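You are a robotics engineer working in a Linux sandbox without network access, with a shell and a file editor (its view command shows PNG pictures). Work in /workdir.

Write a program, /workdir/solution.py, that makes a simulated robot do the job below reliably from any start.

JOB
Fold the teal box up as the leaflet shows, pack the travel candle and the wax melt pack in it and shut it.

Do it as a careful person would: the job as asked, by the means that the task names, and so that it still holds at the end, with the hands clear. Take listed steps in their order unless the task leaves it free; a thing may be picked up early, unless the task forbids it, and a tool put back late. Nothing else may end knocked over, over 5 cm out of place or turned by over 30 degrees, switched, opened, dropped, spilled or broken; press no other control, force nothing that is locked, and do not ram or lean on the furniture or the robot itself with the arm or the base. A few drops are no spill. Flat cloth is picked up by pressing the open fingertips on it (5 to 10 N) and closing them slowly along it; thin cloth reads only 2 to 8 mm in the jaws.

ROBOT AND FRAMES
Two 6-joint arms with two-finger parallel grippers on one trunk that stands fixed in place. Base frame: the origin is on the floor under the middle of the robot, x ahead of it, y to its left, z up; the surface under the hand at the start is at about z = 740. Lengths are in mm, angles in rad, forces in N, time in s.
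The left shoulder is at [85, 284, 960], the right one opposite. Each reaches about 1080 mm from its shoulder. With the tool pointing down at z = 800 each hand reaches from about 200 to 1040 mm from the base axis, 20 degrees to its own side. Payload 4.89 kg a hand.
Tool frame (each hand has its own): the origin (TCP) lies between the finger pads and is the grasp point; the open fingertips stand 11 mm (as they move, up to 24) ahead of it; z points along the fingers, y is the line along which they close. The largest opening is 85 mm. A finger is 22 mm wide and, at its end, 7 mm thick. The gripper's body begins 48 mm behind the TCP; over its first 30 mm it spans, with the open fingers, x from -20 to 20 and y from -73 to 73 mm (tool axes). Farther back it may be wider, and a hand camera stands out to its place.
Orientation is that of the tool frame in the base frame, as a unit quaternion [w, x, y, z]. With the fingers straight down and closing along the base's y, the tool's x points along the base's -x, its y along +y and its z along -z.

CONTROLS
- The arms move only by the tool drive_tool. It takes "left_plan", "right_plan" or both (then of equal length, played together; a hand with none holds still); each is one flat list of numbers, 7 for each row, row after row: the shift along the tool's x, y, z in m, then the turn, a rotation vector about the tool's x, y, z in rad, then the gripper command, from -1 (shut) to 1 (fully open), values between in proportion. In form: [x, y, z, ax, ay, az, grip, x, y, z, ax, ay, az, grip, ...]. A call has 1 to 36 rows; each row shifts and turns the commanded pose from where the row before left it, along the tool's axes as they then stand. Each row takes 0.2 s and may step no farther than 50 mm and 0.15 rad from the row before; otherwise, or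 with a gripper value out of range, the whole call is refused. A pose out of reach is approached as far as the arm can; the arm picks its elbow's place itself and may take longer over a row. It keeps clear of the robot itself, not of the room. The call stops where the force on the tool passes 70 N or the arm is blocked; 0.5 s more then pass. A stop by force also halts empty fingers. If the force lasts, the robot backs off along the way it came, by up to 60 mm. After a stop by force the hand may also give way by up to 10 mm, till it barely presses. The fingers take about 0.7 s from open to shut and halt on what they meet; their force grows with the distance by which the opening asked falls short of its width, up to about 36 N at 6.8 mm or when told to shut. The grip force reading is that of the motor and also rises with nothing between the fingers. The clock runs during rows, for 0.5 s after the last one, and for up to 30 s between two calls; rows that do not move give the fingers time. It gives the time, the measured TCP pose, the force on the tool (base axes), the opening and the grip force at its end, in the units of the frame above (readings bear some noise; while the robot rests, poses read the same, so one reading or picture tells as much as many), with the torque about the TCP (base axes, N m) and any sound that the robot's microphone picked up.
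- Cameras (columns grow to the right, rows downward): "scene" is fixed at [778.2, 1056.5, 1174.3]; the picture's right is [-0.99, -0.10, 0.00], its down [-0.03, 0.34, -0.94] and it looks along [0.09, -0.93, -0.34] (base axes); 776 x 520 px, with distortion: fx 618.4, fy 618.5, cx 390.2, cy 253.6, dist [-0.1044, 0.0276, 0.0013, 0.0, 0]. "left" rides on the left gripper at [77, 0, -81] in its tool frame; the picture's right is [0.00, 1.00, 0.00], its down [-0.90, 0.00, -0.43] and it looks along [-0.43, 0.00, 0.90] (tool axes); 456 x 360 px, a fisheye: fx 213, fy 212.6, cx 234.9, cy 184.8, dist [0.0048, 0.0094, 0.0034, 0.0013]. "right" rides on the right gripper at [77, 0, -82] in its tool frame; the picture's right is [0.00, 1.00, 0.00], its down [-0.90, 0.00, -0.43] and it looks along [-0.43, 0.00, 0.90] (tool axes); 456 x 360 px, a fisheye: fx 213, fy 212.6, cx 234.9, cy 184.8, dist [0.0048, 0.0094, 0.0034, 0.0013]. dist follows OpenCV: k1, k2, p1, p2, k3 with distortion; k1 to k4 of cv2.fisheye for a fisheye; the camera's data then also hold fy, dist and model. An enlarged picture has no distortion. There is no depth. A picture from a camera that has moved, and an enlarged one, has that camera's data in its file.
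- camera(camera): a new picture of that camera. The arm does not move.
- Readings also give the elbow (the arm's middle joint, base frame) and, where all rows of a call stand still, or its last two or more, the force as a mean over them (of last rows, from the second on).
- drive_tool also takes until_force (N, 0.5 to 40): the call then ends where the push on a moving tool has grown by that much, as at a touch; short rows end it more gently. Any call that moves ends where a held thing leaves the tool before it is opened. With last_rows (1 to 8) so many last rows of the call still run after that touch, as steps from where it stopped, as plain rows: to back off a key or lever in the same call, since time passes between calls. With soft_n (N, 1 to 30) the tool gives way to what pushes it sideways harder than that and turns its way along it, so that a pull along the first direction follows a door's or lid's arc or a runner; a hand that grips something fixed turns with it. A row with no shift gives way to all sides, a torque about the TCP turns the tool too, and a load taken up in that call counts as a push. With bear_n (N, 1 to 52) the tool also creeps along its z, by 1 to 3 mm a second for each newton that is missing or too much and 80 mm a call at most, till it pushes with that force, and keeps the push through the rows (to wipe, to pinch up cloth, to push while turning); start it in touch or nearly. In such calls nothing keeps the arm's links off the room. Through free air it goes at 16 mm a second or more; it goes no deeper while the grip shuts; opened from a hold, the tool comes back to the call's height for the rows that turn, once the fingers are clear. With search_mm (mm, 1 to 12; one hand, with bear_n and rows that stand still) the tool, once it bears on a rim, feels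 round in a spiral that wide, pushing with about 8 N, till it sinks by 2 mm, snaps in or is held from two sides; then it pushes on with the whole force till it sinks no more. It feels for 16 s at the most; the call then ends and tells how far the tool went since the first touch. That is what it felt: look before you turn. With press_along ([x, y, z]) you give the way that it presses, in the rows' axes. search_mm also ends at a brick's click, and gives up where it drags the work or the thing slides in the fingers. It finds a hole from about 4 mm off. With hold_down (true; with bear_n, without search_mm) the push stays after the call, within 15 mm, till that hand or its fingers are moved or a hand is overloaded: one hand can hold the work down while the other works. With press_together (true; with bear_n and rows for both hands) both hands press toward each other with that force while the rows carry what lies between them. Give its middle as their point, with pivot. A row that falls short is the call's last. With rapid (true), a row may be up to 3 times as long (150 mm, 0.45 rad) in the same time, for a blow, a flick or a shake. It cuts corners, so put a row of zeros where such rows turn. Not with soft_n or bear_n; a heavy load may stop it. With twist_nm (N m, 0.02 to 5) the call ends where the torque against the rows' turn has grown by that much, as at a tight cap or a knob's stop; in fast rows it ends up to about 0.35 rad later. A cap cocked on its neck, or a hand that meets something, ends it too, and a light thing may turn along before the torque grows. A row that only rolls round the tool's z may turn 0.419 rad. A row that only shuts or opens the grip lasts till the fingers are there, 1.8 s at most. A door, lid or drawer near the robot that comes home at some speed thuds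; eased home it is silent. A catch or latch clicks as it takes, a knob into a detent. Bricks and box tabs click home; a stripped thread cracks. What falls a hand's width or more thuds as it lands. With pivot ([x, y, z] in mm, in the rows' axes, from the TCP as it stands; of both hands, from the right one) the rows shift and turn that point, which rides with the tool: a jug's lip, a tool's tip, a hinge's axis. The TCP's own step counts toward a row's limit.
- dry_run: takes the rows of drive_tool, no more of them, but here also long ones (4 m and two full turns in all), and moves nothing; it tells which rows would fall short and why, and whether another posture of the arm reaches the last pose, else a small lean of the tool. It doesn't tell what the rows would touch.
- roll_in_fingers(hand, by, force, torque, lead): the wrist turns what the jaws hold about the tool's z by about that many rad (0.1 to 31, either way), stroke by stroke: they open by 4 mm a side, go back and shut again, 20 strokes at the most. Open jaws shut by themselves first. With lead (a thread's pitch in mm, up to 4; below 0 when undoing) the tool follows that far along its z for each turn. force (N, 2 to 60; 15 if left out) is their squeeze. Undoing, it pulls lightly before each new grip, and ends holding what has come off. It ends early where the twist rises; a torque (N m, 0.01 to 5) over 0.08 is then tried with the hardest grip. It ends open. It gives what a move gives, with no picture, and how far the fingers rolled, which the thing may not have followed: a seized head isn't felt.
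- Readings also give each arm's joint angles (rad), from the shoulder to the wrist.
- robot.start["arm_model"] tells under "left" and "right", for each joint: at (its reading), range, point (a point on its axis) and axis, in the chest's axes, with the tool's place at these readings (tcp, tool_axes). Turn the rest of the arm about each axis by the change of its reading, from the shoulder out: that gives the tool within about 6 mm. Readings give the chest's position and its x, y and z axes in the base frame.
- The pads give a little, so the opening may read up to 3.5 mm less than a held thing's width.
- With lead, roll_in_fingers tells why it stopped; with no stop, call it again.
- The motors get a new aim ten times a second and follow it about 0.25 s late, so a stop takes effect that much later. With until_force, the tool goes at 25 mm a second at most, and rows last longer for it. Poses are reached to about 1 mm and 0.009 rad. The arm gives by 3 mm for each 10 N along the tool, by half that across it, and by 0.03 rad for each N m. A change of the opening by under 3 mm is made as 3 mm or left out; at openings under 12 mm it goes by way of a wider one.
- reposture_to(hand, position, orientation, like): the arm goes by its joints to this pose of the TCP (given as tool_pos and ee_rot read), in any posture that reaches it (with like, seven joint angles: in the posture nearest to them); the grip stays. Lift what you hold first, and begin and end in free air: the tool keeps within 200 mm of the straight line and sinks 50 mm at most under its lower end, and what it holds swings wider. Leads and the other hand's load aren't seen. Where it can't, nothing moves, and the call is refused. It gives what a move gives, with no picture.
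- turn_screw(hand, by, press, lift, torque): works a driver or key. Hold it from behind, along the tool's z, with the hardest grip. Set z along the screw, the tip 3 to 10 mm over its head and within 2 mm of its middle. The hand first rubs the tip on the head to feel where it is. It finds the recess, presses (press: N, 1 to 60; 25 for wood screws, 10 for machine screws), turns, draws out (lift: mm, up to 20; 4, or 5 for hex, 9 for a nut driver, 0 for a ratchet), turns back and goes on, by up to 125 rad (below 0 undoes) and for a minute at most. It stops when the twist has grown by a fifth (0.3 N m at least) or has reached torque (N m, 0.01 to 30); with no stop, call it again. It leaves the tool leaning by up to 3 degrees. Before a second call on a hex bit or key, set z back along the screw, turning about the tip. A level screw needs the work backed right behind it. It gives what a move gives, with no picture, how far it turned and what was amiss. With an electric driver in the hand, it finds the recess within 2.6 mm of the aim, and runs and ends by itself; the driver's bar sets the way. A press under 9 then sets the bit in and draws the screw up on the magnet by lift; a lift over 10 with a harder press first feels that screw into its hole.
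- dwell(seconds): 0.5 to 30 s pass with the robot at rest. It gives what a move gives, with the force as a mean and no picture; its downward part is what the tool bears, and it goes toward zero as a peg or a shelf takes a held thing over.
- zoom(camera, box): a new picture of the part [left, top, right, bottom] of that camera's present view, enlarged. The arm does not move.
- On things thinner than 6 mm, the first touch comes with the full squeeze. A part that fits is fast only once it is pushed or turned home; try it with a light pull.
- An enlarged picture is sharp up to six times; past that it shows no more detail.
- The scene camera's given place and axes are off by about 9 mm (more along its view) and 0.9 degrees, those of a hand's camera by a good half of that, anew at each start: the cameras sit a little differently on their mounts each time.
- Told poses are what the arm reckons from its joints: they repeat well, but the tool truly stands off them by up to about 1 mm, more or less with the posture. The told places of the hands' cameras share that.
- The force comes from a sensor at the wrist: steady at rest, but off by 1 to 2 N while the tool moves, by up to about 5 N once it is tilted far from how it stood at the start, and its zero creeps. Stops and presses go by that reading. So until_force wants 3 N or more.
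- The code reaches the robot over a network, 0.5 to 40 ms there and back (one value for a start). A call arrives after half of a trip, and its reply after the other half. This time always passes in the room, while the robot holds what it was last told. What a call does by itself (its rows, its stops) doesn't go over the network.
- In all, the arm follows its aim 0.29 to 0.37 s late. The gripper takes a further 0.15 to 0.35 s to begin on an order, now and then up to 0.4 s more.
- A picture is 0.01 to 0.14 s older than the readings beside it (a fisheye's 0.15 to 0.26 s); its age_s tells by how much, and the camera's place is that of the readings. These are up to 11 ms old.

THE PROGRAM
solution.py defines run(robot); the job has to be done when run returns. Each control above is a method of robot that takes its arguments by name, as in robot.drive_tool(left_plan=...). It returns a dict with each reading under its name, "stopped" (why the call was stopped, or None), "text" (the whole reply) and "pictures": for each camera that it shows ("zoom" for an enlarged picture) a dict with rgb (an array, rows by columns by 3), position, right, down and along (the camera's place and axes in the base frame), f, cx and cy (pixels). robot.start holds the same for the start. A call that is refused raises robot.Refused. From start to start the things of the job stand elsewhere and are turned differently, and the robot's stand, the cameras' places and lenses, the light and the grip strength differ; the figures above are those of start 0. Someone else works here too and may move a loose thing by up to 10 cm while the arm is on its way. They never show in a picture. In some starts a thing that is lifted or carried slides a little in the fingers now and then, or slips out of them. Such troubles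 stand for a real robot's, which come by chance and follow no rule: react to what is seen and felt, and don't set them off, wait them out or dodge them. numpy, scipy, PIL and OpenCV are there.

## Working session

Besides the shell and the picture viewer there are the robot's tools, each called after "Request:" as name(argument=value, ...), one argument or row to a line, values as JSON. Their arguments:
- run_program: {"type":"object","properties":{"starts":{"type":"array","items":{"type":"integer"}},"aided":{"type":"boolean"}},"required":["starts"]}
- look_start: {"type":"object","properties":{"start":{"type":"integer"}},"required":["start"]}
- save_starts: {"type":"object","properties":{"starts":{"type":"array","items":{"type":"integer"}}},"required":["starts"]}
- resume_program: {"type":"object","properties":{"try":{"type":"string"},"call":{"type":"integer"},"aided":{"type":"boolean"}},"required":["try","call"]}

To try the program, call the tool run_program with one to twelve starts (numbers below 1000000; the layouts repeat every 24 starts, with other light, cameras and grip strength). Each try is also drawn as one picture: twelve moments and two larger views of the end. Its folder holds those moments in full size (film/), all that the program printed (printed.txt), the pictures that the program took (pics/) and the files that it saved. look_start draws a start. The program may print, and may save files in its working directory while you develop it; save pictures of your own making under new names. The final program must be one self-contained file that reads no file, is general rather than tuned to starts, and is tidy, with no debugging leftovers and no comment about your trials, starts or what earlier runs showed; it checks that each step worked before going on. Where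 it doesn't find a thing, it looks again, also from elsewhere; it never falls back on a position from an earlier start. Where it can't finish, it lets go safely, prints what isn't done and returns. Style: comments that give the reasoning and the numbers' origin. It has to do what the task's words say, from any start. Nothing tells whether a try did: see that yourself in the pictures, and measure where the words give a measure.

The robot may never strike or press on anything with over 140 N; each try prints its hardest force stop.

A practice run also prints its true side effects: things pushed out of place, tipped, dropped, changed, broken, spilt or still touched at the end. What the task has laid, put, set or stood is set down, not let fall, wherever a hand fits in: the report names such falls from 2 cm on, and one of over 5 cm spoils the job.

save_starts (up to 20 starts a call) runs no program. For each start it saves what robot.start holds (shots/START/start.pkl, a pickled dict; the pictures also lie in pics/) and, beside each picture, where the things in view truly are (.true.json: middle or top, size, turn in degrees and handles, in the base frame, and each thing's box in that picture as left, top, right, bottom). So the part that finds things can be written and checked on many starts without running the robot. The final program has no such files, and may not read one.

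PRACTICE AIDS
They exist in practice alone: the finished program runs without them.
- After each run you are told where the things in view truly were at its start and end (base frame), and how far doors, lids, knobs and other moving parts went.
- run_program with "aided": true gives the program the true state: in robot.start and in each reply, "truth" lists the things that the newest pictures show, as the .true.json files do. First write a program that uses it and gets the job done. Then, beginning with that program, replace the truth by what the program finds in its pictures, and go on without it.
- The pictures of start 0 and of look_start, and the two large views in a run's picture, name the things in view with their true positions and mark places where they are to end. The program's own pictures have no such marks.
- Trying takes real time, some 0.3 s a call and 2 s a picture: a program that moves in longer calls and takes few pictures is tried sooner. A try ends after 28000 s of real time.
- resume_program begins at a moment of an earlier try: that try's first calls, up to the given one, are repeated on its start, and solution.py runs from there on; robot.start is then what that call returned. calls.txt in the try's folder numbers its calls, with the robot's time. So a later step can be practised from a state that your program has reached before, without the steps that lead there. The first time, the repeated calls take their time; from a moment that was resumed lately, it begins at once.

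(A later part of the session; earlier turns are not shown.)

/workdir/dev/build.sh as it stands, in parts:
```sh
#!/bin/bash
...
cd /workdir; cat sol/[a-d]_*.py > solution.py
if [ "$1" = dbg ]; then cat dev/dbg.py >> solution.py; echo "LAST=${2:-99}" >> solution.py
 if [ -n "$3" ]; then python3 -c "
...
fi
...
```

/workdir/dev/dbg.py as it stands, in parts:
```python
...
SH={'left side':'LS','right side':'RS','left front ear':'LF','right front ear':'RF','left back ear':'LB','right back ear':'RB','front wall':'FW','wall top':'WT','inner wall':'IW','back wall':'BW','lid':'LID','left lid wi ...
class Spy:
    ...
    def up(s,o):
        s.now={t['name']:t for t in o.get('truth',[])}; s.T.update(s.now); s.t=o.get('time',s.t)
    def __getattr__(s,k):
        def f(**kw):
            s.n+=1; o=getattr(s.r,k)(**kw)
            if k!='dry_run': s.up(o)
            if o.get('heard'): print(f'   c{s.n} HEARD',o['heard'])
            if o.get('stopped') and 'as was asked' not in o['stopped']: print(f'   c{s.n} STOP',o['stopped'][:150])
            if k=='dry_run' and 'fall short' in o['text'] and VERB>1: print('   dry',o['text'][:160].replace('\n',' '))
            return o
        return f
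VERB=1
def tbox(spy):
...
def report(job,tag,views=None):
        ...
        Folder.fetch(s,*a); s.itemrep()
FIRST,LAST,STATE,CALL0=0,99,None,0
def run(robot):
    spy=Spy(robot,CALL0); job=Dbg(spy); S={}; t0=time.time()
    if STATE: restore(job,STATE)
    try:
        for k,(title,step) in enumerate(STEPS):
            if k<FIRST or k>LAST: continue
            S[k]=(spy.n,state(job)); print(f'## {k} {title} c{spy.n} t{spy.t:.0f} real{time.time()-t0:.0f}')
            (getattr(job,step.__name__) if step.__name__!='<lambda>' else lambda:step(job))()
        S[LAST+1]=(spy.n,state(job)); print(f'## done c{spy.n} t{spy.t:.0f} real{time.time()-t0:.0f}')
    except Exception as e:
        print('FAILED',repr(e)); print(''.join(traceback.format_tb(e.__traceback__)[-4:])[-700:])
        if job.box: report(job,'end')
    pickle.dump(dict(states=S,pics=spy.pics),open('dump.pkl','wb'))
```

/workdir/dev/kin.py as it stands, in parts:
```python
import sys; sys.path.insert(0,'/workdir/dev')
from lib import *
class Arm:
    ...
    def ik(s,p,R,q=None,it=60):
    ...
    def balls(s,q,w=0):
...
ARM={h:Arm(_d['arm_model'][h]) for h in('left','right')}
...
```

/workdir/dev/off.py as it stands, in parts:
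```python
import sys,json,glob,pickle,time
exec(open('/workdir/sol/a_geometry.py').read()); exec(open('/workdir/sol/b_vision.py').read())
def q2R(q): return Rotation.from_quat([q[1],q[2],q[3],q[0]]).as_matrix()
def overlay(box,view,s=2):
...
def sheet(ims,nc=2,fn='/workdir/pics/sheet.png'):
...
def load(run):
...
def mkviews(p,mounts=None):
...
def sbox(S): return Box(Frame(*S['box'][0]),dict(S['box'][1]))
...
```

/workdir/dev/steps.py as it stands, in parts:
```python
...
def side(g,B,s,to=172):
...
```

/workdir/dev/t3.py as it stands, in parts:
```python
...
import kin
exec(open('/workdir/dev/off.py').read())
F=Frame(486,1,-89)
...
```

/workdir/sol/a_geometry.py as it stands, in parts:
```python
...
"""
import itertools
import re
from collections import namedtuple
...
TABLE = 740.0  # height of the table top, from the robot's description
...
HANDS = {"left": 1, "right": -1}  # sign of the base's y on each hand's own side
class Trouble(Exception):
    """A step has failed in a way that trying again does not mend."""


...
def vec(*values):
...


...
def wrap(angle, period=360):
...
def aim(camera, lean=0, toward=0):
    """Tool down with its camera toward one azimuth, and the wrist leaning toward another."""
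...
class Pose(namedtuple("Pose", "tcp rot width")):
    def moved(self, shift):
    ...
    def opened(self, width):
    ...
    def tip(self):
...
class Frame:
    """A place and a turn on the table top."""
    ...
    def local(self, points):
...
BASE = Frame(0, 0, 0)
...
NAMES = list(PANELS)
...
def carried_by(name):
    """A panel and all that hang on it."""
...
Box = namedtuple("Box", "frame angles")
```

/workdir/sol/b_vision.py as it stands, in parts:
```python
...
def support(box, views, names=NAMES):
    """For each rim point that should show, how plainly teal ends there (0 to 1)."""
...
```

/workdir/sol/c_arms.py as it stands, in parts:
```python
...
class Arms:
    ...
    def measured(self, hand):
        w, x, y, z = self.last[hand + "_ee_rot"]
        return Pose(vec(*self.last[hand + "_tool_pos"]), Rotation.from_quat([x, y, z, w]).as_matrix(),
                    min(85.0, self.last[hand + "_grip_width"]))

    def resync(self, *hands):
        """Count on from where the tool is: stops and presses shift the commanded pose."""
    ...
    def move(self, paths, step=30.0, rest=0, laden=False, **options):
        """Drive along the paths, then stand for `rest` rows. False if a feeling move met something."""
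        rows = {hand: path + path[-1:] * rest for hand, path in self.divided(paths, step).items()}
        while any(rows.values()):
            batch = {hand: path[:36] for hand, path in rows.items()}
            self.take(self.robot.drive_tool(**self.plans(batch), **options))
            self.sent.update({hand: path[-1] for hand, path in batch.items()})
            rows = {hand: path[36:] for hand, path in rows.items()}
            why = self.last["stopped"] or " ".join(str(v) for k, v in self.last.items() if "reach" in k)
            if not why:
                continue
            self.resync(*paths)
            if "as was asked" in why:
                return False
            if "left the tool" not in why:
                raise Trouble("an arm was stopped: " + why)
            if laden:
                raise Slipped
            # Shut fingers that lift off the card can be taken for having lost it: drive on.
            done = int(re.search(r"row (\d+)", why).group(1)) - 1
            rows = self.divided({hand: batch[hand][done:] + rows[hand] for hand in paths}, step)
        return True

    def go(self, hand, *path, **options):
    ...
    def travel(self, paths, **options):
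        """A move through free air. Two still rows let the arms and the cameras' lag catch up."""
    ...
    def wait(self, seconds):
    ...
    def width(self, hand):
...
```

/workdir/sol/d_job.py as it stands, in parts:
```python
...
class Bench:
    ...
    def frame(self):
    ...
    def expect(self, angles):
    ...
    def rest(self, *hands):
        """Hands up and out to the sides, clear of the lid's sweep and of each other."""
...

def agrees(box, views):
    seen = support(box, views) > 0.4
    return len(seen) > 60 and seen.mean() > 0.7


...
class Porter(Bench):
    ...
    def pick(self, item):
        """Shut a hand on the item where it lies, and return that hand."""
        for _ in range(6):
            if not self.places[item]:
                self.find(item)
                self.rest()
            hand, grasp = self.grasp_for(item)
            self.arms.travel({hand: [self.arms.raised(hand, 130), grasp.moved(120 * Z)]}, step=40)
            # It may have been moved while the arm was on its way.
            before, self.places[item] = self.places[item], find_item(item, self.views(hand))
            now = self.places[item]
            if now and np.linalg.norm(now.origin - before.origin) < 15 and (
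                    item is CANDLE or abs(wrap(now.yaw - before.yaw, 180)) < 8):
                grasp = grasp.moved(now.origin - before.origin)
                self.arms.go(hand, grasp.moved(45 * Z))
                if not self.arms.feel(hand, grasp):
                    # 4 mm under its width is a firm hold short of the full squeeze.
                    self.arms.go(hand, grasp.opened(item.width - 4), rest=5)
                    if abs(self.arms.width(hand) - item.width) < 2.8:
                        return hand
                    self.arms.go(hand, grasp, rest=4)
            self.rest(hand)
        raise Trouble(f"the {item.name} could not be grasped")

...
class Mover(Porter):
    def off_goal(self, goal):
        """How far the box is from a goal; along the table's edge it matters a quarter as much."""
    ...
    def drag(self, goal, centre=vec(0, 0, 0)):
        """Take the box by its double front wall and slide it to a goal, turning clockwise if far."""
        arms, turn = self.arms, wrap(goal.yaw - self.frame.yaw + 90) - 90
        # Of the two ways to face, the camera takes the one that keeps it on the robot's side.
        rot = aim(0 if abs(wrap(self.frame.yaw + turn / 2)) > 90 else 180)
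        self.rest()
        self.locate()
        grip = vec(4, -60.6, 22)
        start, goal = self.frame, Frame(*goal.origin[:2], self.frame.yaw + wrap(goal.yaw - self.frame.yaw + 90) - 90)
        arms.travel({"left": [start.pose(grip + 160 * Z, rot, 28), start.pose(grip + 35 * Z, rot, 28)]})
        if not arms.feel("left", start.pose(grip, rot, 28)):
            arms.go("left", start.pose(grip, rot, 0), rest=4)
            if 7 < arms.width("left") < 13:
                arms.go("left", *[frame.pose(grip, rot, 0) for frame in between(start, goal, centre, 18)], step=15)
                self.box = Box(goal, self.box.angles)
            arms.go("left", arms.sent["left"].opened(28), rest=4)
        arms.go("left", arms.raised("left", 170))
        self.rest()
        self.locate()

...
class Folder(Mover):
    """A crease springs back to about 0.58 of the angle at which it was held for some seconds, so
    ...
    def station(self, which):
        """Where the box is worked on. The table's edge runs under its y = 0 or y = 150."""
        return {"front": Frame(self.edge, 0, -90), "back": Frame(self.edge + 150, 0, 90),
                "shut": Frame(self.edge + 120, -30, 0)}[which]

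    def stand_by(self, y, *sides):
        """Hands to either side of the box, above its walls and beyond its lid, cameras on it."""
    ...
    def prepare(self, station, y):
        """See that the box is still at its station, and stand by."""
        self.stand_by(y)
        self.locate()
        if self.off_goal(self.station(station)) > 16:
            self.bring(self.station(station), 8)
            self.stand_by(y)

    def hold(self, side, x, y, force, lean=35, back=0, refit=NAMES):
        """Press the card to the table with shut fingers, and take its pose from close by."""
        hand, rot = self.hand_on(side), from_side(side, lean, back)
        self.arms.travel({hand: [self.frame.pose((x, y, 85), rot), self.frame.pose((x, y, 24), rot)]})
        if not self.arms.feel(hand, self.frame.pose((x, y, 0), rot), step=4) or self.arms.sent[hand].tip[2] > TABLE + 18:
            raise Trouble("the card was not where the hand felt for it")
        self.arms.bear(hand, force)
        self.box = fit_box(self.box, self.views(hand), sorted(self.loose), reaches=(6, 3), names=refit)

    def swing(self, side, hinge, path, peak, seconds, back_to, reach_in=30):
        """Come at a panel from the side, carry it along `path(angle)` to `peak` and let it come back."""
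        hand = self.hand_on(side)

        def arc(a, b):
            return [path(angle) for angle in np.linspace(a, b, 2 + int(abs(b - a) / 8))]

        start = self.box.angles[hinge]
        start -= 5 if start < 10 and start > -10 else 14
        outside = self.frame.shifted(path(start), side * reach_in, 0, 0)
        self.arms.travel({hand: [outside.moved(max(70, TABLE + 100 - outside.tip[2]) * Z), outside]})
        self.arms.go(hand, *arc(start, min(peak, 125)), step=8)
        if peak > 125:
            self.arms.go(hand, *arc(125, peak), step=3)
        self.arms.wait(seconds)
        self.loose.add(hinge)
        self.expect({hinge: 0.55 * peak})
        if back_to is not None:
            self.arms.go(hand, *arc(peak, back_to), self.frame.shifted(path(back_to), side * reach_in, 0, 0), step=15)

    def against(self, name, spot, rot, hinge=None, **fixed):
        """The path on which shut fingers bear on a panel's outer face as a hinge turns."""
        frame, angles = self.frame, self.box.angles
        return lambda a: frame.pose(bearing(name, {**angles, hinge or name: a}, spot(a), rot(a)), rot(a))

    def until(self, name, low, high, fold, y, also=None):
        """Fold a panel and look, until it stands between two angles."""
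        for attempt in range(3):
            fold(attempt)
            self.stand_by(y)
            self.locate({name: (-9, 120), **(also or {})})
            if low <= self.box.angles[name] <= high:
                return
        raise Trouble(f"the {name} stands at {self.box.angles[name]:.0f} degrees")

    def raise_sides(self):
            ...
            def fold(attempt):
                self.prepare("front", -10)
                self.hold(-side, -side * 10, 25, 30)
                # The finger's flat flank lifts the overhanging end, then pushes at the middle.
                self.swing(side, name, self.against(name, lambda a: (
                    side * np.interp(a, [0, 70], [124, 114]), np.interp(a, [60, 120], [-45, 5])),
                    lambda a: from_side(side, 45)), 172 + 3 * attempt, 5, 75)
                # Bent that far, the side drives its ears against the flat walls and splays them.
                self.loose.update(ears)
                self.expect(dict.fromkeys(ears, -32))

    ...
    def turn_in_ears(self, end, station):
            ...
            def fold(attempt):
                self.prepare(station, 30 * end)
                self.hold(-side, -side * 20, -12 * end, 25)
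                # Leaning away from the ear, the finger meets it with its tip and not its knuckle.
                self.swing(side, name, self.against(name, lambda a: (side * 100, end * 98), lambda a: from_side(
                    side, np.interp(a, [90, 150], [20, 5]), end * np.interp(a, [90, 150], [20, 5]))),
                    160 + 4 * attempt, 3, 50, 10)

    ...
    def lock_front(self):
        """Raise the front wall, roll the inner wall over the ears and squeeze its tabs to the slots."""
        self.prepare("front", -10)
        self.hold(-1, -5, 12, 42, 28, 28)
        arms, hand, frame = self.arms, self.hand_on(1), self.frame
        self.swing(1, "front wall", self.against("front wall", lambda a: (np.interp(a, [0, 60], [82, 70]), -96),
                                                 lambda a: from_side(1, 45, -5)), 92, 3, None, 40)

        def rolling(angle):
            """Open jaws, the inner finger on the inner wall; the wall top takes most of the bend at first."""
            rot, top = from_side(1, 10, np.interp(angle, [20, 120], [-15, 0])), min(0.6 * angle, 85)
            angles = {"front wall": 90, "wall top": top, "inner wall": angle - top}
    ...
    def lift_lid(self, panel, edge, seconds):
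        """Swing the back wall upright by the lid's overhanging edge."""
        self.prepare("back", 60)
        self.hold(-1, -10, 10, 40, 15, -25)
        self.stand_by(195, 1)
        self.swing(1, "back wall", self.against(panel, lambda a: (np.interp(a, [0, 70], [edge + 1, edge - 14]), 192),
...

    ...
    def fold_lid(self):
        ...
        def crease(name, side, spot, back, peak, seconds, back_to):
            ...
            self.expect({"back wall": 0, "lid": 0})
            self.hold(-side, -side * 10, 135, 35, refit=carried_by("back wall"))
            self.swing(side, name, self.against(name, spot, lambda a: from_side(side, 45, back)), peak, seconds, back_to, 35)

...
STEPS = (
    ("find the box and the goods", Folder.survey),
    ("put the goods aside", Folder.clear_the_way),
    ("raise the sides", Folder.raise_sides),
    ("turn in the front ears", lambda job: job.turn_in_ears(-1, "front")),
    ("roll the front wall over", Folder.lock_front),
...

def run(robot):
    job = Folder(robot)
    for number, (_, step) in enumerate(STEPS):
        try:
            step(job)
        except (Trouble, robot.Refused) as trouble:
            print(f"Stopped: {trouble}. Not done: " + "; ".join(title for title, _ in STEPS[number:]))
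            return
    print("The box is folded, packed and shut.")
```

```bash
cd /workdir; cat > dev/mock.py <<'E'
"""kinematic dry run of the folding steps: hand-hand and hand-table clearance per program line"""
import sys,traceback; sys.path.insert(0,'/workdir/dev')
import kin
exec(''.join(open(f'/workdir/sol/{n}.py').read() for n in('a_geometry','b_vision','c_arms')))
exec(compile(open('/workdir/sol/d_job.py').read(),'d_job','exec'))
class Fake:
    class Refused(Exception): pass
    def __init__(s):
        s.p={h:Pose(vec(600,sg*330,940),aim(180),0.) for h,sg in HANDS.items()}; s.q={h:None for h in HANDS}; s.start=s.reply(); s.worst={}; s.t=0; s.floor=3; s.n=0
    def reply(s,why=None):
        o={'stopped':why,'text':'','heard':'click click'}
        for h,p in s.p.items():
            x,y,z,w=Rotation.from_matrix(p.rot).as_quat(); o.update({h+'_tool_pos':p.tcp,h+'_ee_rot':[w,x,y,z],h+'_grip_width':max(p.width,9.8)})
        return o
    def dry_run(s,**k): return {'text':''}
    def dwell(s,seconds): s.t+=seconds; return s.reply()
    def drive_tool(s,until_force=None,**k):
        plans={h:np.reshape(k[h+'_plan'],(-1,7)) for h in HANDS if h+'_plan' in k}; s.t+=.7; s.n+=1
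        where=' < '.join(f'{f.name}:{f.lineno}' for f in reversed(traceback.extract_stack()) if f.filename=='d_job' and f.name not in('<lambda>','fold','until'))
        for i in range(len(list(plans.values())[0])):
            s.t+=.2
            for h,r in plans.items():
                p=s.p[h]; s.p[h]=Pose(p.tcp+p.rot@r[i,:3]*1000,p.rot@cv2.Rodrigues(r[i,3:6])[0],(r[i,6]+1)*42.5)
                if until_force and s.p[h].tip[2]<TABLE+s.floor: return s.reply('as was asked')
            b={}
            for h,p in s.p.items():
                s.q[h],ok=kin.ARM[h].ik(p.tcp,p.rot,s.q[h]); b[h]=kin.ARM[h].balls(s.q[h],p.width)
                if not ok: s.worst.setdefault(where+' IKFAIL '+h,(-99,''))
            a,c=b['left'],b['right']; d=np.linalg.norm(a[:,None,:3]-c[None,:,:3],axis=2)-a[:,None,3]-c[None,:,3]
            u,v=np.unravel_index(d.argmin(),d.shape); L,R=s.p['left'],s.p['right']
            if d.min()<s.worst.get(where,(LIM,))[0]: s.worst[where]=(round(d.min()),np.round((a[u,:3]-L.tcp)@L.rot).tolist(),np.round((c[v,:3]-R.tcp)@R.rot).tolist())
        return s.reply()
LIM=30
class Mock(Folder):
    def views(s,*h): s.robot.t+=.1; return []
    def locate(s,scan=None):
        for n,(lo,hi) in (scan or {}).items():
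            if hi>100 and 'flap' not in n and n!='back wall': s.expect({n:90})
        return []
    def bring(s,goal,*a):
        if s.box.angles['front wall']>45: Folder.bring(s,goal,*a)
        s.box=Box(goal,s.box.angles)
fit_box=lambda box,*a,**k:box
if __name__=='__main__':
  for edge in map(float,sys.argv[1:]):
    r=Fake(); j=Mock(r); j.edge=edge; j.box=Box(Frame(edge,0,-90),dict.fromkeys(NAMES,0.))
    for k,(title,step) in enumerate(STEPS):
        if k in(0,1,9): continue
        r.worst={}; t=r.t
        try: step(j)
        except Trouble as e: print('TROUBLE',e)
        print('##',edge,k,title,round(r.t-t),'s',r.n)
        for w,v in r.worst.items(): print('   ',v,w)
E
time python3 dev/mock.py 530
```

```text
## 530.0 2 raise the sides 67 s 18
## 530.0 3 turn in the front ears 58 s 36
    (15, [84.0, 0.0, -94.0], [84.0, -0.0, -94.0]) swing:376 < turn_in_ears:428
    (15, [84.0, 0.0, -94.0], [84.0, -0.0, -94.0]) swing:381 < turn_in_ears:428
## 530.0 4 roll the front wall over 41 s 50
## 530.0 5 press its tabs home 40 s 63
## 530.0 6 turn in the back ears 60 s 81
    (15, [84.0, 0.0, -94.0], [84.0, -0.0, -94.0]) swing:376 < turn_in_ears:428
    (15, [84.0, 0.0, -94.0], [84.0, -0.0, -94.0]) swing:381 < turn_in_ears:428
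## 530.0 7 raise the back wall 32 s 91
## 530.0 8 fold the lid's wings and flap 145 s 135
## 530.0 10 shut the lid 68 s 153
real	0m4.536s
user	0m4.637s
sys	0m0.068s
```

```bash
cd /workdir; for d in runs/038*; do echo $d; cut -c1-220 $d/printed.txt | head -16; done; cut -c1-220 runs/035_start2/printed.txt | tail -22; ls runs | tr '\n' ' '; stat -c '%y %n' runs/035*/printed.txt runs/034*/printed.txt
```

```text
runs/038_start2
up t=157 box=[585, 2, 741],-93,0 LS=83 RS=86 LF=89 RF=89 LB=-27 RB=-37 FW=87 WT=4 IW=3 | R(14.5,-94.8,75.0)F(-1.3,-1.5,1.5)
roll t=161 box=[585, 2, 741],-93,0 LS=91 RS=91 LF=94 RF=93 LB=-27 RB=-37 FW=91 WT=98 IW=29 | R(14.9,-55.3,25.3)F(-0.1,2.4,6.7)
y -55.5 w 49.6 2.7 [] t=163 box=[585, 2, 741],-93,0 LS=91 RS=91 LF=92 RF=91 LB=-27 RB=-37 FW=91 WT=99 IW=43 | L(-5.9,13.7,7.3)F(-3.5,-4.8,39.6) R(14.2,-52.3,16.2)F(-1.5,2.8,6.6)
y -59.5 w 46.8 1.7 [] t=166 box=[585, 2, 741],-93,0 LS=91 RS=91 LF=90 RF=90 LB=-27 RB=-37 FW=88 WT=96 IW=49 | L(-5.9,13.8,7.3)F(-3.1,-4.8,39.8) R(13.6,-57.3,6.7)F(-0.3,2.6,2.4)
y -58 w 28.4 1.9 [] t=168 box=[585, 2, 741],-93,0 LS=91 RS=91 LF=90 RF=90 LB=-27 RB=-37 FW=88 WT=97 IW=60 | L(-5.7,13.7,7.3)F(-2.9,-4.7,39.8) R(14.3,-56.4,7.4)F(-0.9,3.7,0.1)
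y -59 w 10.0 20.1 [] t=171 box=[586, 1, 741],-93,0 LS=91 RS=91 LF=90 RF=90 LB=-27 RB=-37 FW=90 WT=72 IW=108 | L(-5.7,13.9,7.4)F(-2.8,-4.9,40.4) R(14.4,-60.9,8.5)F(1.6,-2.8,1.4)
y -61 w 9.6 20.0 [] t=175 box=[586, 1, 741],-93,0 LS=91 RS=91 LF=90 RF=90 LB=-27 RB=-37 FW=90 WT=72 IW=108 | L(-5.6,14.2,7.4)F(-2.5,-5.3,41.9) R(14.8,-60.6,8.6)F(1.3,-1.7,-3.4)
y -62 w 9.6 19.7 [] t=178 box=[586, 1, 741],-93,0 LS=91 RS=91 LF=90 RF=90 LB=-27 RB=-37 FW=90 WT=72 IW=108 | L(-5.5,14.3,7.4)F(-2.2,-5.5,42.4) R(14.9,-60.5,8.7)F(0.1,3.5,-12.1)
open [] t=181 box=[586, 1, 741],-93,0 LS=91 RS=91 LF=90 RF=90 LB=-27 RB=-37 FW=90 WT=76 IW=102 | R(14.2,-59.0,9.0)F(-0.2,0.3,-0.4)
free t=182 box=[586, 1, 741],-93,0 LS=91 RS=91 LF=90 RF=90 LB=-27 RB=-37 FW=90 WT=77 IW=102 | R(14.6,-59.5,69.6)F(-1.0,0.5,-0.6)
touch [] t=186 box=[586, 1, 741],-93,0 LS=91 RS=91 LF=90 RF=90 LB=-27 RB=-37 FW=89 WT=81 IW=98 | R(14.0,-55.4,46.2)F(-0.6,0.9,1.6)
seat [] t=187 box=[586, 1, 741],-93,0 LS=91 RS=91 LF=90 RF=90 LB=-27 RB=-37 FW=89 WT=81 IW=98 | R(13.8,-55.2,45.6)F(-0.4,2.3,4.0)
seat [] t=189 box=[586, 1, 741],-93,0 LS=91 RS=91 LF=90 RF=90 LB=-27 RB=-37 FW=89 WT=81 IW=98 | R(13.5,-54.7,45.1)F(-0.1,1.6,7.1)
seat [] t=191 box=[586, 1, 741],-93,0 LS=91 RS=91 LF=90 RF=90 LB=-27 RB=-37 FW=89 WT=81 IW=98 | R(13.5,-54.5,44.7)F(0.4,0.5,11.7)
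time: 191.1
left_tool_pos: [610.0, 16.3, 766.2]
held t=108 box=[584, 0, 741],-90,0 LS=154 RS=86 LF=-58 RF=86 LB=-58 RB=-37 FW=-2 | L(-53.3,5.8,19.6)F(-6.8,-4.7,12.0)
side free t=112 box=[584, 0, 741],-90,0 LS=90 RS=86 LF=-27 RF=86 LB=-27 RB=-37 FW=-2 | L(-111.2,-31.7,64.5)F(1.2,-1.1,-4.0)
ear 160 t=123 box=[584, 0, 741],-90,0 LS=84 RS=86 LF=152 RF=86 LB=-27 RB=-37 FW=-1 | L(-52.9,-32.0,20.6)F(0.7,-0.3,-0.4)
held t=126 box=[584, 0, 741],-90,0 LS=84 RS=86 LF=152 RF=86 LB=-27 RB=-37 FW=-1 | L(-52.8,-32.2,20.6)F(0.7,-0.3,-0.4)
ear free t=131 box=[584, 0, 741],-90,0 LS=83 RS=86 LF=87 RF=86 LB=-27 RB=-37 FW=-1 | L(-60.2,-93.1,69.7)F(0.4,-0.0,-2.4)
## call 58 side
front 30 t=144 box=[584, 0, 741],-91,0 LS=83 RS=86 LF=87 RF=86 LB=-27 RB=-37 FW=16 | R(77.9,-105.3,-7.3)F(3.8,0.8,-3.5)
front 60 t=147 box=[584, 1, 741],-91,0 LS=83 RS=86 LF=87 RF=86 LB=-27 RB=-37 FW=56 | R(71.3,-97.6,18.0)F(3.3,-0.2,-4.0)
front 92 t=148 box=[585, 1, 741],-91,0 LS=83 RS=86 LF=90 RF=90 LB=-27 RB=-37 FW=91 WT=1 | R(70.7,-76.5,33.7)F(-0.0,-3.7,-1.0)
held t=152 box=[585, 0, 741],-91,0 LS=83 RS=86 LF=90 RF=90 LB=-27 RB=-37 FW=91 WT=1 | R(70.8,-75.7,33.6)F(0.3,-2.3,-0.9)
## call 66 front
up t=156 box=[585, 1, 741],-91,0 LS=83 RS=86 LF=89 RF=89 LB=-27 RB=-37 FW=87 WT=4 IW=3 | R(20.4,-96.9,74.7)F(-0.9,-1.3,0.4)
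roll 60 t=158 box=[585, 1, 741],-91,0 LS=83 RS=86 LF=93 RF=93 LB=-27 RB=-37 FW=91 WT=32 IW=13 | R(20.2,-57.8,66.7)F(-2.0,-2.6,2.5)
roll 100 t=159 box=[586, 1, 741],-91,0 LS=86 RS=87 LF=98 RF=95 LB=-27 RB=-37 FW=91 WT=72 IW=13 | R(20.6,-48.8,45.7)F(-0.2,0.5,4.2)
roll 130 t=160 box=[586, 1, 741],-91,0 LS=91 RS=91 LF=94 RF=94 LB=-27 RB=-37 FW=91 WT=98 IW=18 | R(20.5,-52.2,30.1)F(-0.0,1.9,6.9)
roll 150 t=162 box=[586, 1, 741],-91,0 LS=91 RS=91 LF=93 RF=93 LB=-27 RB=-37 FW=91 WT=98 IW=42 | R(20.9,-59.8,20.3)F(-0.1,1.4,4.3)
w 24 24.4 t=164 box=[586, 0, 741],-91,0 LS=91 RS=91 LF=90 RF=90 LB=-27 RB=-37 FW=89 WT=98 IW=55 | R(20.4,-53.5,13.6)F(-0.4,1.3,3.1)
w 19 22.0 t=165 box=[586, 0, 741],-91,0 LS=91 RS=91 LF=90 RF=90 LB=-27 RB=-37 FW=88 WT=97 IW=60 | R(20.4,-54.8,13.6)F(-1.0,5.6,0.3)
w 15 21.2 t=167 box=[585, 0, 741],-92,0 LS=91 RS=91 LF=90 RF=90 LB=-27 RB=-37 FW=88 WT=96 IW=62 | R(20.2,-55.7,13.9)F(-1.8,10.4,-4.9)
w 5 15.2 t=169 box=[585, 0, 741],-92,0 LS=91 RS=91 LF=90 RF=90 LB=-27 RB=-37 FW=89 WT=76 IW=93 | R(20.1,-58.9,15.4)F(-1.1,5.2,-6.3)
down 14.8 t=171 box=[585, 0, 741],-92,0 LS=91 RS=91 LF=90 RF=90 LB=-27 RB=-37 FW=89 WT=75 IW=94 | R(20.1,-58.9,15.4)F(-0.7,2.9,7.5)
free t=175 box=[585, 0, 741],-92,0 LS=90 RS=91 LF=87 RF=88 LB=-27 RB=-37 FW=52 WT=56 IW=50 | R(20.4,-59.7,88.9)F(-0.7,1.0,-0.7)
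003_start12 004_start12 005_start9 006_start4 007_start4 008_start4 009_start4 010_start4 011_start4 012_start4 013_start15 014_start15 015_start15 016_start15 017_start15 018_start15 019_start15 020_start15 021_start15 022_start15 023_start15 024_start15 025_start15 026_start15 027_start15 028_start15 029_start15 030_start15 031_start15 032_start15 033_start15 034_start15 035_start19 035_start2 035_start23 035_start4 036_start4 037_start2 038_start2 039_start15 040_start15 041_start4 042_start4 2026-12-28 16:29:52.088032359 +0000 runs/035_start19/printed.txt
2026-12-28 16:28:38.705755677 +0000 runs/035_start2/printed.txt
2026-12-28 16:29:21.904966748 +0000 runs/035_start23/printed.txt
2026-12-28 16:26:45.847829066 +0000 runs/035_start4/printed.txt
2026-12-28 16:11:07.901317107 +0000 runs/034_start15/printed.txt
```

View /workdir/runs/042_start4/film/11_293s.png

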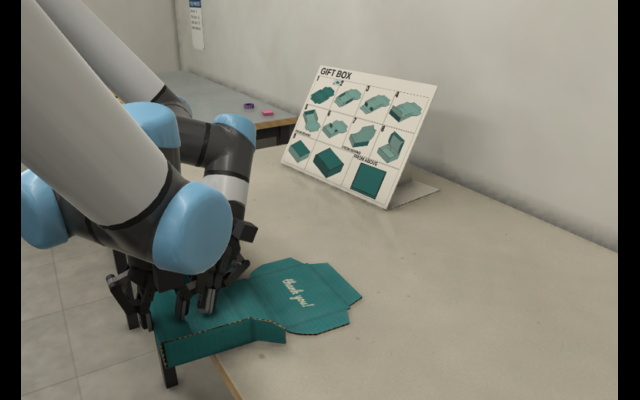

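```bash
cd /workdir; cat > dev/show.py <<'E'
import sys
exec(open('/workdir/dev/off.py').read())
D=load(sys.argv[1]); ns=[p['n'] for p in D['pics']]
if len(sys.argv)<3: print(ns); sys.exit()
ims=[]
for a in sys.argv[2:]:
    i=int(np.argmin([abs(n-int(a)) for n in ns])); p=D['pics'][i]
    S=D['pics'][i+1]['state'] if i+1<len(ns) else p['state']
    for v in mkviews(p): ims.append(cv2.resize(overlay(sbox(S) if S['box'] else None,v),None,fx=.75,fy=.75,interpolation=cv2.INTER_AREA)); cv2.putText(ims[-1],f"{p['n']} {v.hand}",(4,16),0,.6,(0,0,255))
sheet(ims,2)
E
python3 dev/show.py 042; python3 dev/show.py 042 158 108 100
```

```text
[41, 50, 54, 63, 66, 70, 78, 81, 85, 93, 96, 100, 108, 111, 115, 124, 129, 137, 140, 144, 153, 158]
```

View /workdir/pics/sheet.png

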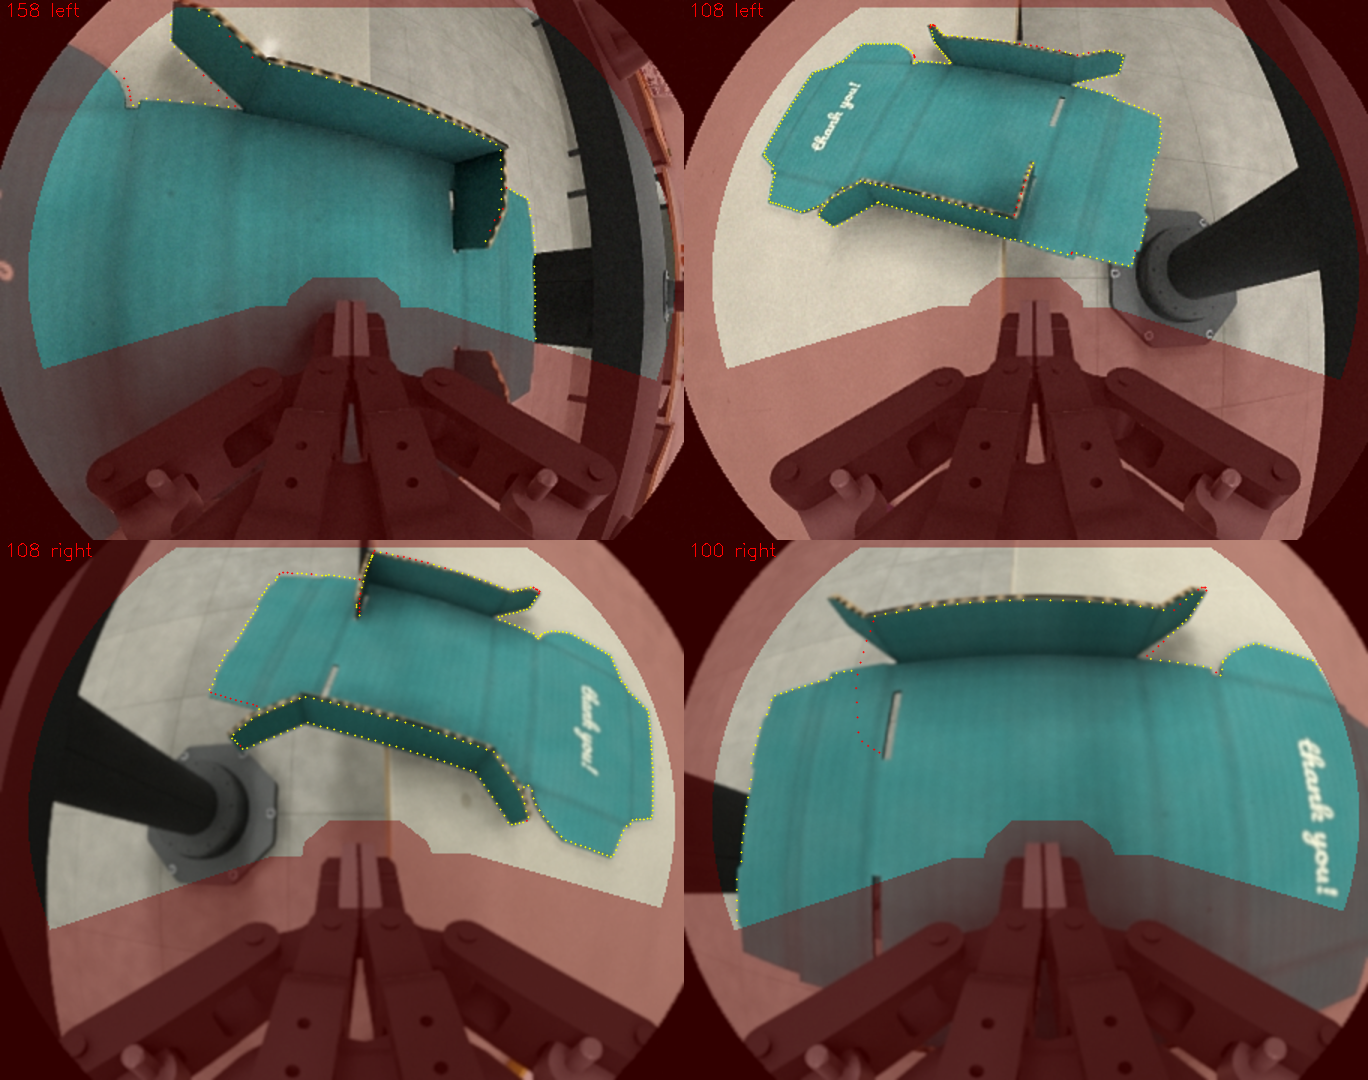

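```bash
cd /workdir; python3 - <<'E'
s=open('sol/d_job.py').read()
def rep(a,b,n=1):
    global s
    assert s.count(a)==n,(a,s.count(a)); s=s.replace(a,b)
rep('''"""Where the box is worked on. The table's edge runs under its y = 0 or y = 150."""
        return {"front": Frame(self.edge, 0, -90)''','''"""Where the box is worked on. The table's edge runs under its y = -8 or y = 150."""
        return {"front": Frame(self.edge + 8, 0, -90)''')
rep('''self.off_goal(self.station(station)) > 16:
            self.bring(self.station(station), 8)''','''self.off_goal(self.station(station)) > 13:
            self.bring(self.station(station), 7)''')
rep('''    def hold(self, side, x, y, force, lean=35, back=0, refit=NAMES):
        """Press the card to the table with shut fingers, and take its pose from close by."""''','''    def hold(self, side, x, y, force, lean=35, back=0):
        """Press the card to the table with shut fingers, and see that it has not been moved."""''')
rep('''        self.box = fit_box(self.box, self.views(hand), sorted(self.loose), reaches=(6, 3), names=refit)
''','''        views = self.views(hand)
        box = fit_box(self.box, views, sorted(self.loose))
        # A single close view is good to about 4 mm, less than the two from the sides.
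        if not agrees(box, views, 25) or self.off_goal(box.frame) > 8:
            raise Trouble("the box was moved")
''')
rep('''def agrees(box, views):
    seen = support(box, views) > 0.4
    return len(seen) > 60 and''','''def agrees(box, views, least=60):
    """Whether teal ends at most of the model's rims. A wrong pose gets under half of them."""
    seen = support(box, views) > 0.4
    return len(seen) > least and''')
rep('''self.hold(-side, -side * 10, 135, 35, refit=carried_by("back wall"))''','''self.hold(-side, -side * 10, 135, 35)''')
rep('''                self.hold(-side, -side * 20, -12 * end, 25)
''','''                # The holding hand leans away from the ear, or the two cameras would meet.
                self.hold(-side, -side * 15, 5 - 15 * end, 25, 35, -18 * end)
''')
rep("self.hold(-1, -5, 12, 42, 28, 28)","self.hold(-1, -10, 18, 38, 30, 28)")
rep("172 + 3 * attempt, 5, 75)","170 + 3 * attempt, 5, 75)")
rep("def against(self, name, spot, rot, hinge=None, **fixed):","def against(self, name, spot, rot, hinge=None):")
rep('''        for attempt in range(3):
            fold(attempt)
            self.stand_by(y)
            self.locate({name: (-9, 120), **(also or {})})
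            if low <= self.box.angles[name] <= high:
                return
        raise Trouble(f"the {name} stands at {self.box.angles[name]:.0f} degrees")
''','''        for attempt in itertools.count():
            if low <= self.box.angles[name] <= high:
                return
            if attempt == 3:
                raise Trouble(f"the {name} stands at {self.box.angles[name]:.0f} degrees")
            fold(attempt)
            self.stand_by(y)
            self.locate({name: (-9, 120), **(also or {})})
''')
rep('''        start, goal = self.frame, Frame(*goal.origin[:2], self.frame.yaw + wrap(goal.yaw - self.frame.yaw + 90) - 90)
''','''        start, goal = self.frame, Frame(*goal.origin[:2], self.frame.yaw + turn)
''')
rep('''        arms, turn = self.arms, wrap(goal.yaw - self.frame.yaw + 90) - 90
        # Of the two ways to face, the camera takes the one that keeps it on the robot's side.
        rot = aim(0 if abs(wrap(self.frame.yaw + turn / 2)) > 90 else 180)
        self.rest()
        self.locate()
        grip = vec(4, -60.6, 22)
''','''        self.rest()
        self.locate()
        arms, turn = self.arms, wrap(goal.yaw - self.frame.yaw + 90) - 90
        # Of the two ways to face, the camera takes the one that keeps it on the robot's side.
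        grip, rot = vec(4, -60.6, 22), aim(0 if abs(wrap(self.frame.yaw + turn / 2)) > 90 else 180)
''')
open('sol/d_job.py','w').write(s)
s=open('dev/dbg.py').read()
rep('''            if k=='dry_run' and''','''            if k in('drive_tool','dwell') and (VERB>2 or max(np.linalg.norm(o[h+'_ft_force']) for h in HANDS)>52): s.frc(o,kw)
            if k=='dry_run' and''')
rep('''    def __getattr__(s,k):''','''    def frc(s,o,kw={}):
        t=tbox(s); F=t.frame if t else BASE; out=f'   c{s.n} t{s.t:.0f}'
        for h in HANDS:
            w,x,y,z=o[h+'_ee_rot']; p=Pose(vec(*o[h+'_tool_pos']),Rotation.from_quat([x,y,z,w]).as_matrix(),min(85,o[h+'_grip_width']))
            out+=' %s(%.0f,%.0f,%.0f)w%.0f F(%.0f,%.0f,%.0f)'%(h[0].upper(),*F.local(p.tip),p.width,*(vec(*o[h+'_ft_force'])@F.rot))
        if t: out+=' box(%.0f,%.0f,%.0f)'%(*F.origin[:2],F.yaw)+(f" tilt{s.T['teal box']['tilt']}" if s.T['teal box'].get('tilt') else '')+''.join(f' {SH[k]}{t.angles[k]:.0f}' for k in SH if k in WATCH)
        print(out)
    def __getattr__(s,k):''')
rep("VERB=1\n","VERB=1; WATCH=[]\n")
rep("FIRST,LAST,STATE,CALL0=0,99,None,0","FIRST,LAST,STATE,CALL0=0,99,None,0\nLOUD={}")
rep("            S[k]=(spy.n","            globals().update(VERB=3 if k in LOUD else 1,WATCH=[n for n in SH if SH[n] in LOUD.get(k,'').split()])\n            S[k]=(spy.n")
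open('dev/dbg.py','w').write(s)
E
sed -i 's/^fit_box=lambda box,\*a,\*\*k:box/fit_box=lambda box,*a,**k:box\nagrees=lambda *a:True/; s/^LIM=30/LIM=45/' dev/mock.py; python3 dev/mock.py 481 630
echo "LOUD={4:'LS RS LF RF FW WT IW',5:'WT IW'}" > /tmp/x.py; EXTRA=/tmp/x.py dev/build.sh dbg 99 042_start4 3
```

```text
## 481.0 2 raise the sides 66 s 18
## 481.0 3 turn in the front ears 59 s 36
## 481.0 4 roll the front wall over 41 s 50
    (44, [-0.0, 22.0, -34.0], [-0.0, 39.0, -28.0]) lock_front:455
    (40, [-0.0, 17.0, -26.0], [-0.0, 39.0, -28.0]) lock_front:458
## 481.0 5 press its tabs home 40 s 63
## 481.0 6 turn in the back ears 61 s 81
    (44, [84.0, 0.0, -94.0], [-0.0, -48.0, -72.0]) swing:380 < turn_in_ears:434
    (44, [84.0, 0.0, -94.0], [-0.0, -48.0, -72.0]) swing:385 < turn_in_ears:434
## 481.0 7 raise the back wall 32 s 91
## 481.0 8 fold the lid's wings and flap 145 s 135
## 481.0 10 shut the lid 68 s 153
## 630.0 2 raise the sides 66 s 18
## 630.0 3 turn in the front ears 59 s 36
## 630.0 4 roll the front wall over 41 s 50
    (44, [-0.0, 22.0, -34.0], [-0.0, 39.0, -28.0]) lock_front:455
    (40, [-0.0, 17.0, -26.0], [-0.0, 39.0, -28.0]) lock_front:458
## 630.0 5 press its tabs home 40 s 63
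## 630.0 6 turn in the back ears 61 s 81
    (44, [84.0, 0.0, -94.0], [-0.0, -48.0, -72.0]) swing:380 < turn_in_ears:434
    (44, [84.0, 0.0, -94.0], [-0.0, -48.0, -72.0]) swing:385 < turn_in_ears:434
## 630.0 7 raise the back wall 32 s 91
## 630.0 8 fold the lid's wings and flap 145 s 135
## 630.0 10 shut the lid 68 s 153
resume call 93
```

```bash
cd /workdir; python3 - <<'E'
s=open('sol/d_job.py').read()
def rep(a,b,n=1):
    global s
    assert s.count(a)==n,(a,s.count(a)); s=s.replace(a,b)
rep('''        self.arms.travel({hand: [outside.moved(max(70, TABLE + 100 - outside.tip[2]) * Z), outside]})
''','''        self.arms.travel({hand: [outside.moved(max(70, TABLE + 100 - outside.tip[2]) * Z), outside]})
        self.loose.add(hinge)
''')
rep('''        self.arms.wait(seconds)
        self.loose.add(hinge)
''','''        self.arms.wait(seconds)
''')
rep('''

def agrees(''','''
    def let_go(self):
        """Open on whatever is pinched and draw out along the fingers, the hand that presses last."""
        arms = self.arms
        arms.resync(*HANDS)
        for hand in sorted(HANDS, key=lambda h: arms.last[h + "_ft_force"][2]):
            pose = arms.sent[hand]
            if arms.width(hand) > pose.width + 2:
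                pose = pose.opened(min(85, arms.width(hand) + 12))
                arms.go(hand, pose, rest=4)
            if pose.tip[2] < TABLE + 140:
                arms.go(hand, pose.moved(-70 * pose.rot[:, 2]), step=12)
        self.rest()

    def take_stock(self):
        """After a mishap, look afresh at the box and at every hinge that is free to turn."""
        if self.box:
            self.locate({name: (-60 if "ear" in name else -9, 120) for name in NAMES if name in self.loose})


def agrees(''')
rep('''    for number, (_, step) in enumerate(STEPS):
        try:
            step(job)
        except (Trouble, robot.Refused) as trouble:
            print(f"Stopped: {trouble}. Not done: " + "; ".join(title for title, _ in STEPS[number:]))
            return
''','''    for number, (title, step) in enumerate(STEPS):
        if not attempt(job, title, step):
            print("Not done: " + "; ".join(title for title, _ in STEPS[number:]))
            return
''')
rep('''def run(robot):''','''def attempt(job, title, step):
    """Try a step up to three times. Each begins from what the cameras show, so it can be repeated."""
    for number in range(3):
        try:
            if number:
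                job.take_stock()
            step(job)
            return True
        except (Trouble, job.robot.Refused) as trouble:
            print(f"Could not {title}: {trouble}")
            with contextlib.suppress(Trouble, job.robot.Refused):
                job.let_go()
    return False


def run(robot):''')
open('sol/d_job.py','w').write(s)
s=open('sol/a_geometry.py').read()
rep("import itertools\n","import contextlib\nimport itertools\n")
rep("A step has failed in a way that trying again does not mend.","A step has gone wrong, and has to be begun anew or given up.")
open('sol/a_geometry.py','w').write(s)
s=open('dev/dbg.py').read()
rep("            (getattr(job,step.__name__) if step.__name__!='<lambda>' else lambda:step(job))()\n",
"""            def one(job):
                try: (getattr(job,step.__name__) if step.__name__!='<lambda>' else lambda:step(job))()
                except Trouble as e:
                    print(f'   c{spy.n} TROUBLE at',' < '.join(f'{f.name}:{f.lineno}' for f in traceback.extract_tb(e.__traceback__)[:0:-1] if f.name not in('move','go','travel')))
                    if job.box: report(job,'trouble')
                    job.troubles+=1
                    if job.troubles>MAXT: raise RuntimeError(str(e))
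                    raise
            if not attempt(job,title,one): raise RuntimeError('gave up')
""")
rep("S={}; t0","job.troubles=0; S={}; t0")
rep("LOUD={}","LOUD={}; MAXT=2")
rep("print(''.join(traceback.format_tb(e.__traceback__)[-4:])[-700:])","print(' < '.join(f'{f.name}:{f.lineno}' for f in traceback.extract_tb(e.__traceback__)[::-1]))")
open('dev/dbg.py','w').write(s)
E
python3 dev/mock.py 530 | grep -c .; echo "LOUD={4:'LS RS LF RF FW WT IW'}" > /tmp/x.py; EXTRA=/tmp/x.py dev/build.sh dbg 99
```

```text
12
```

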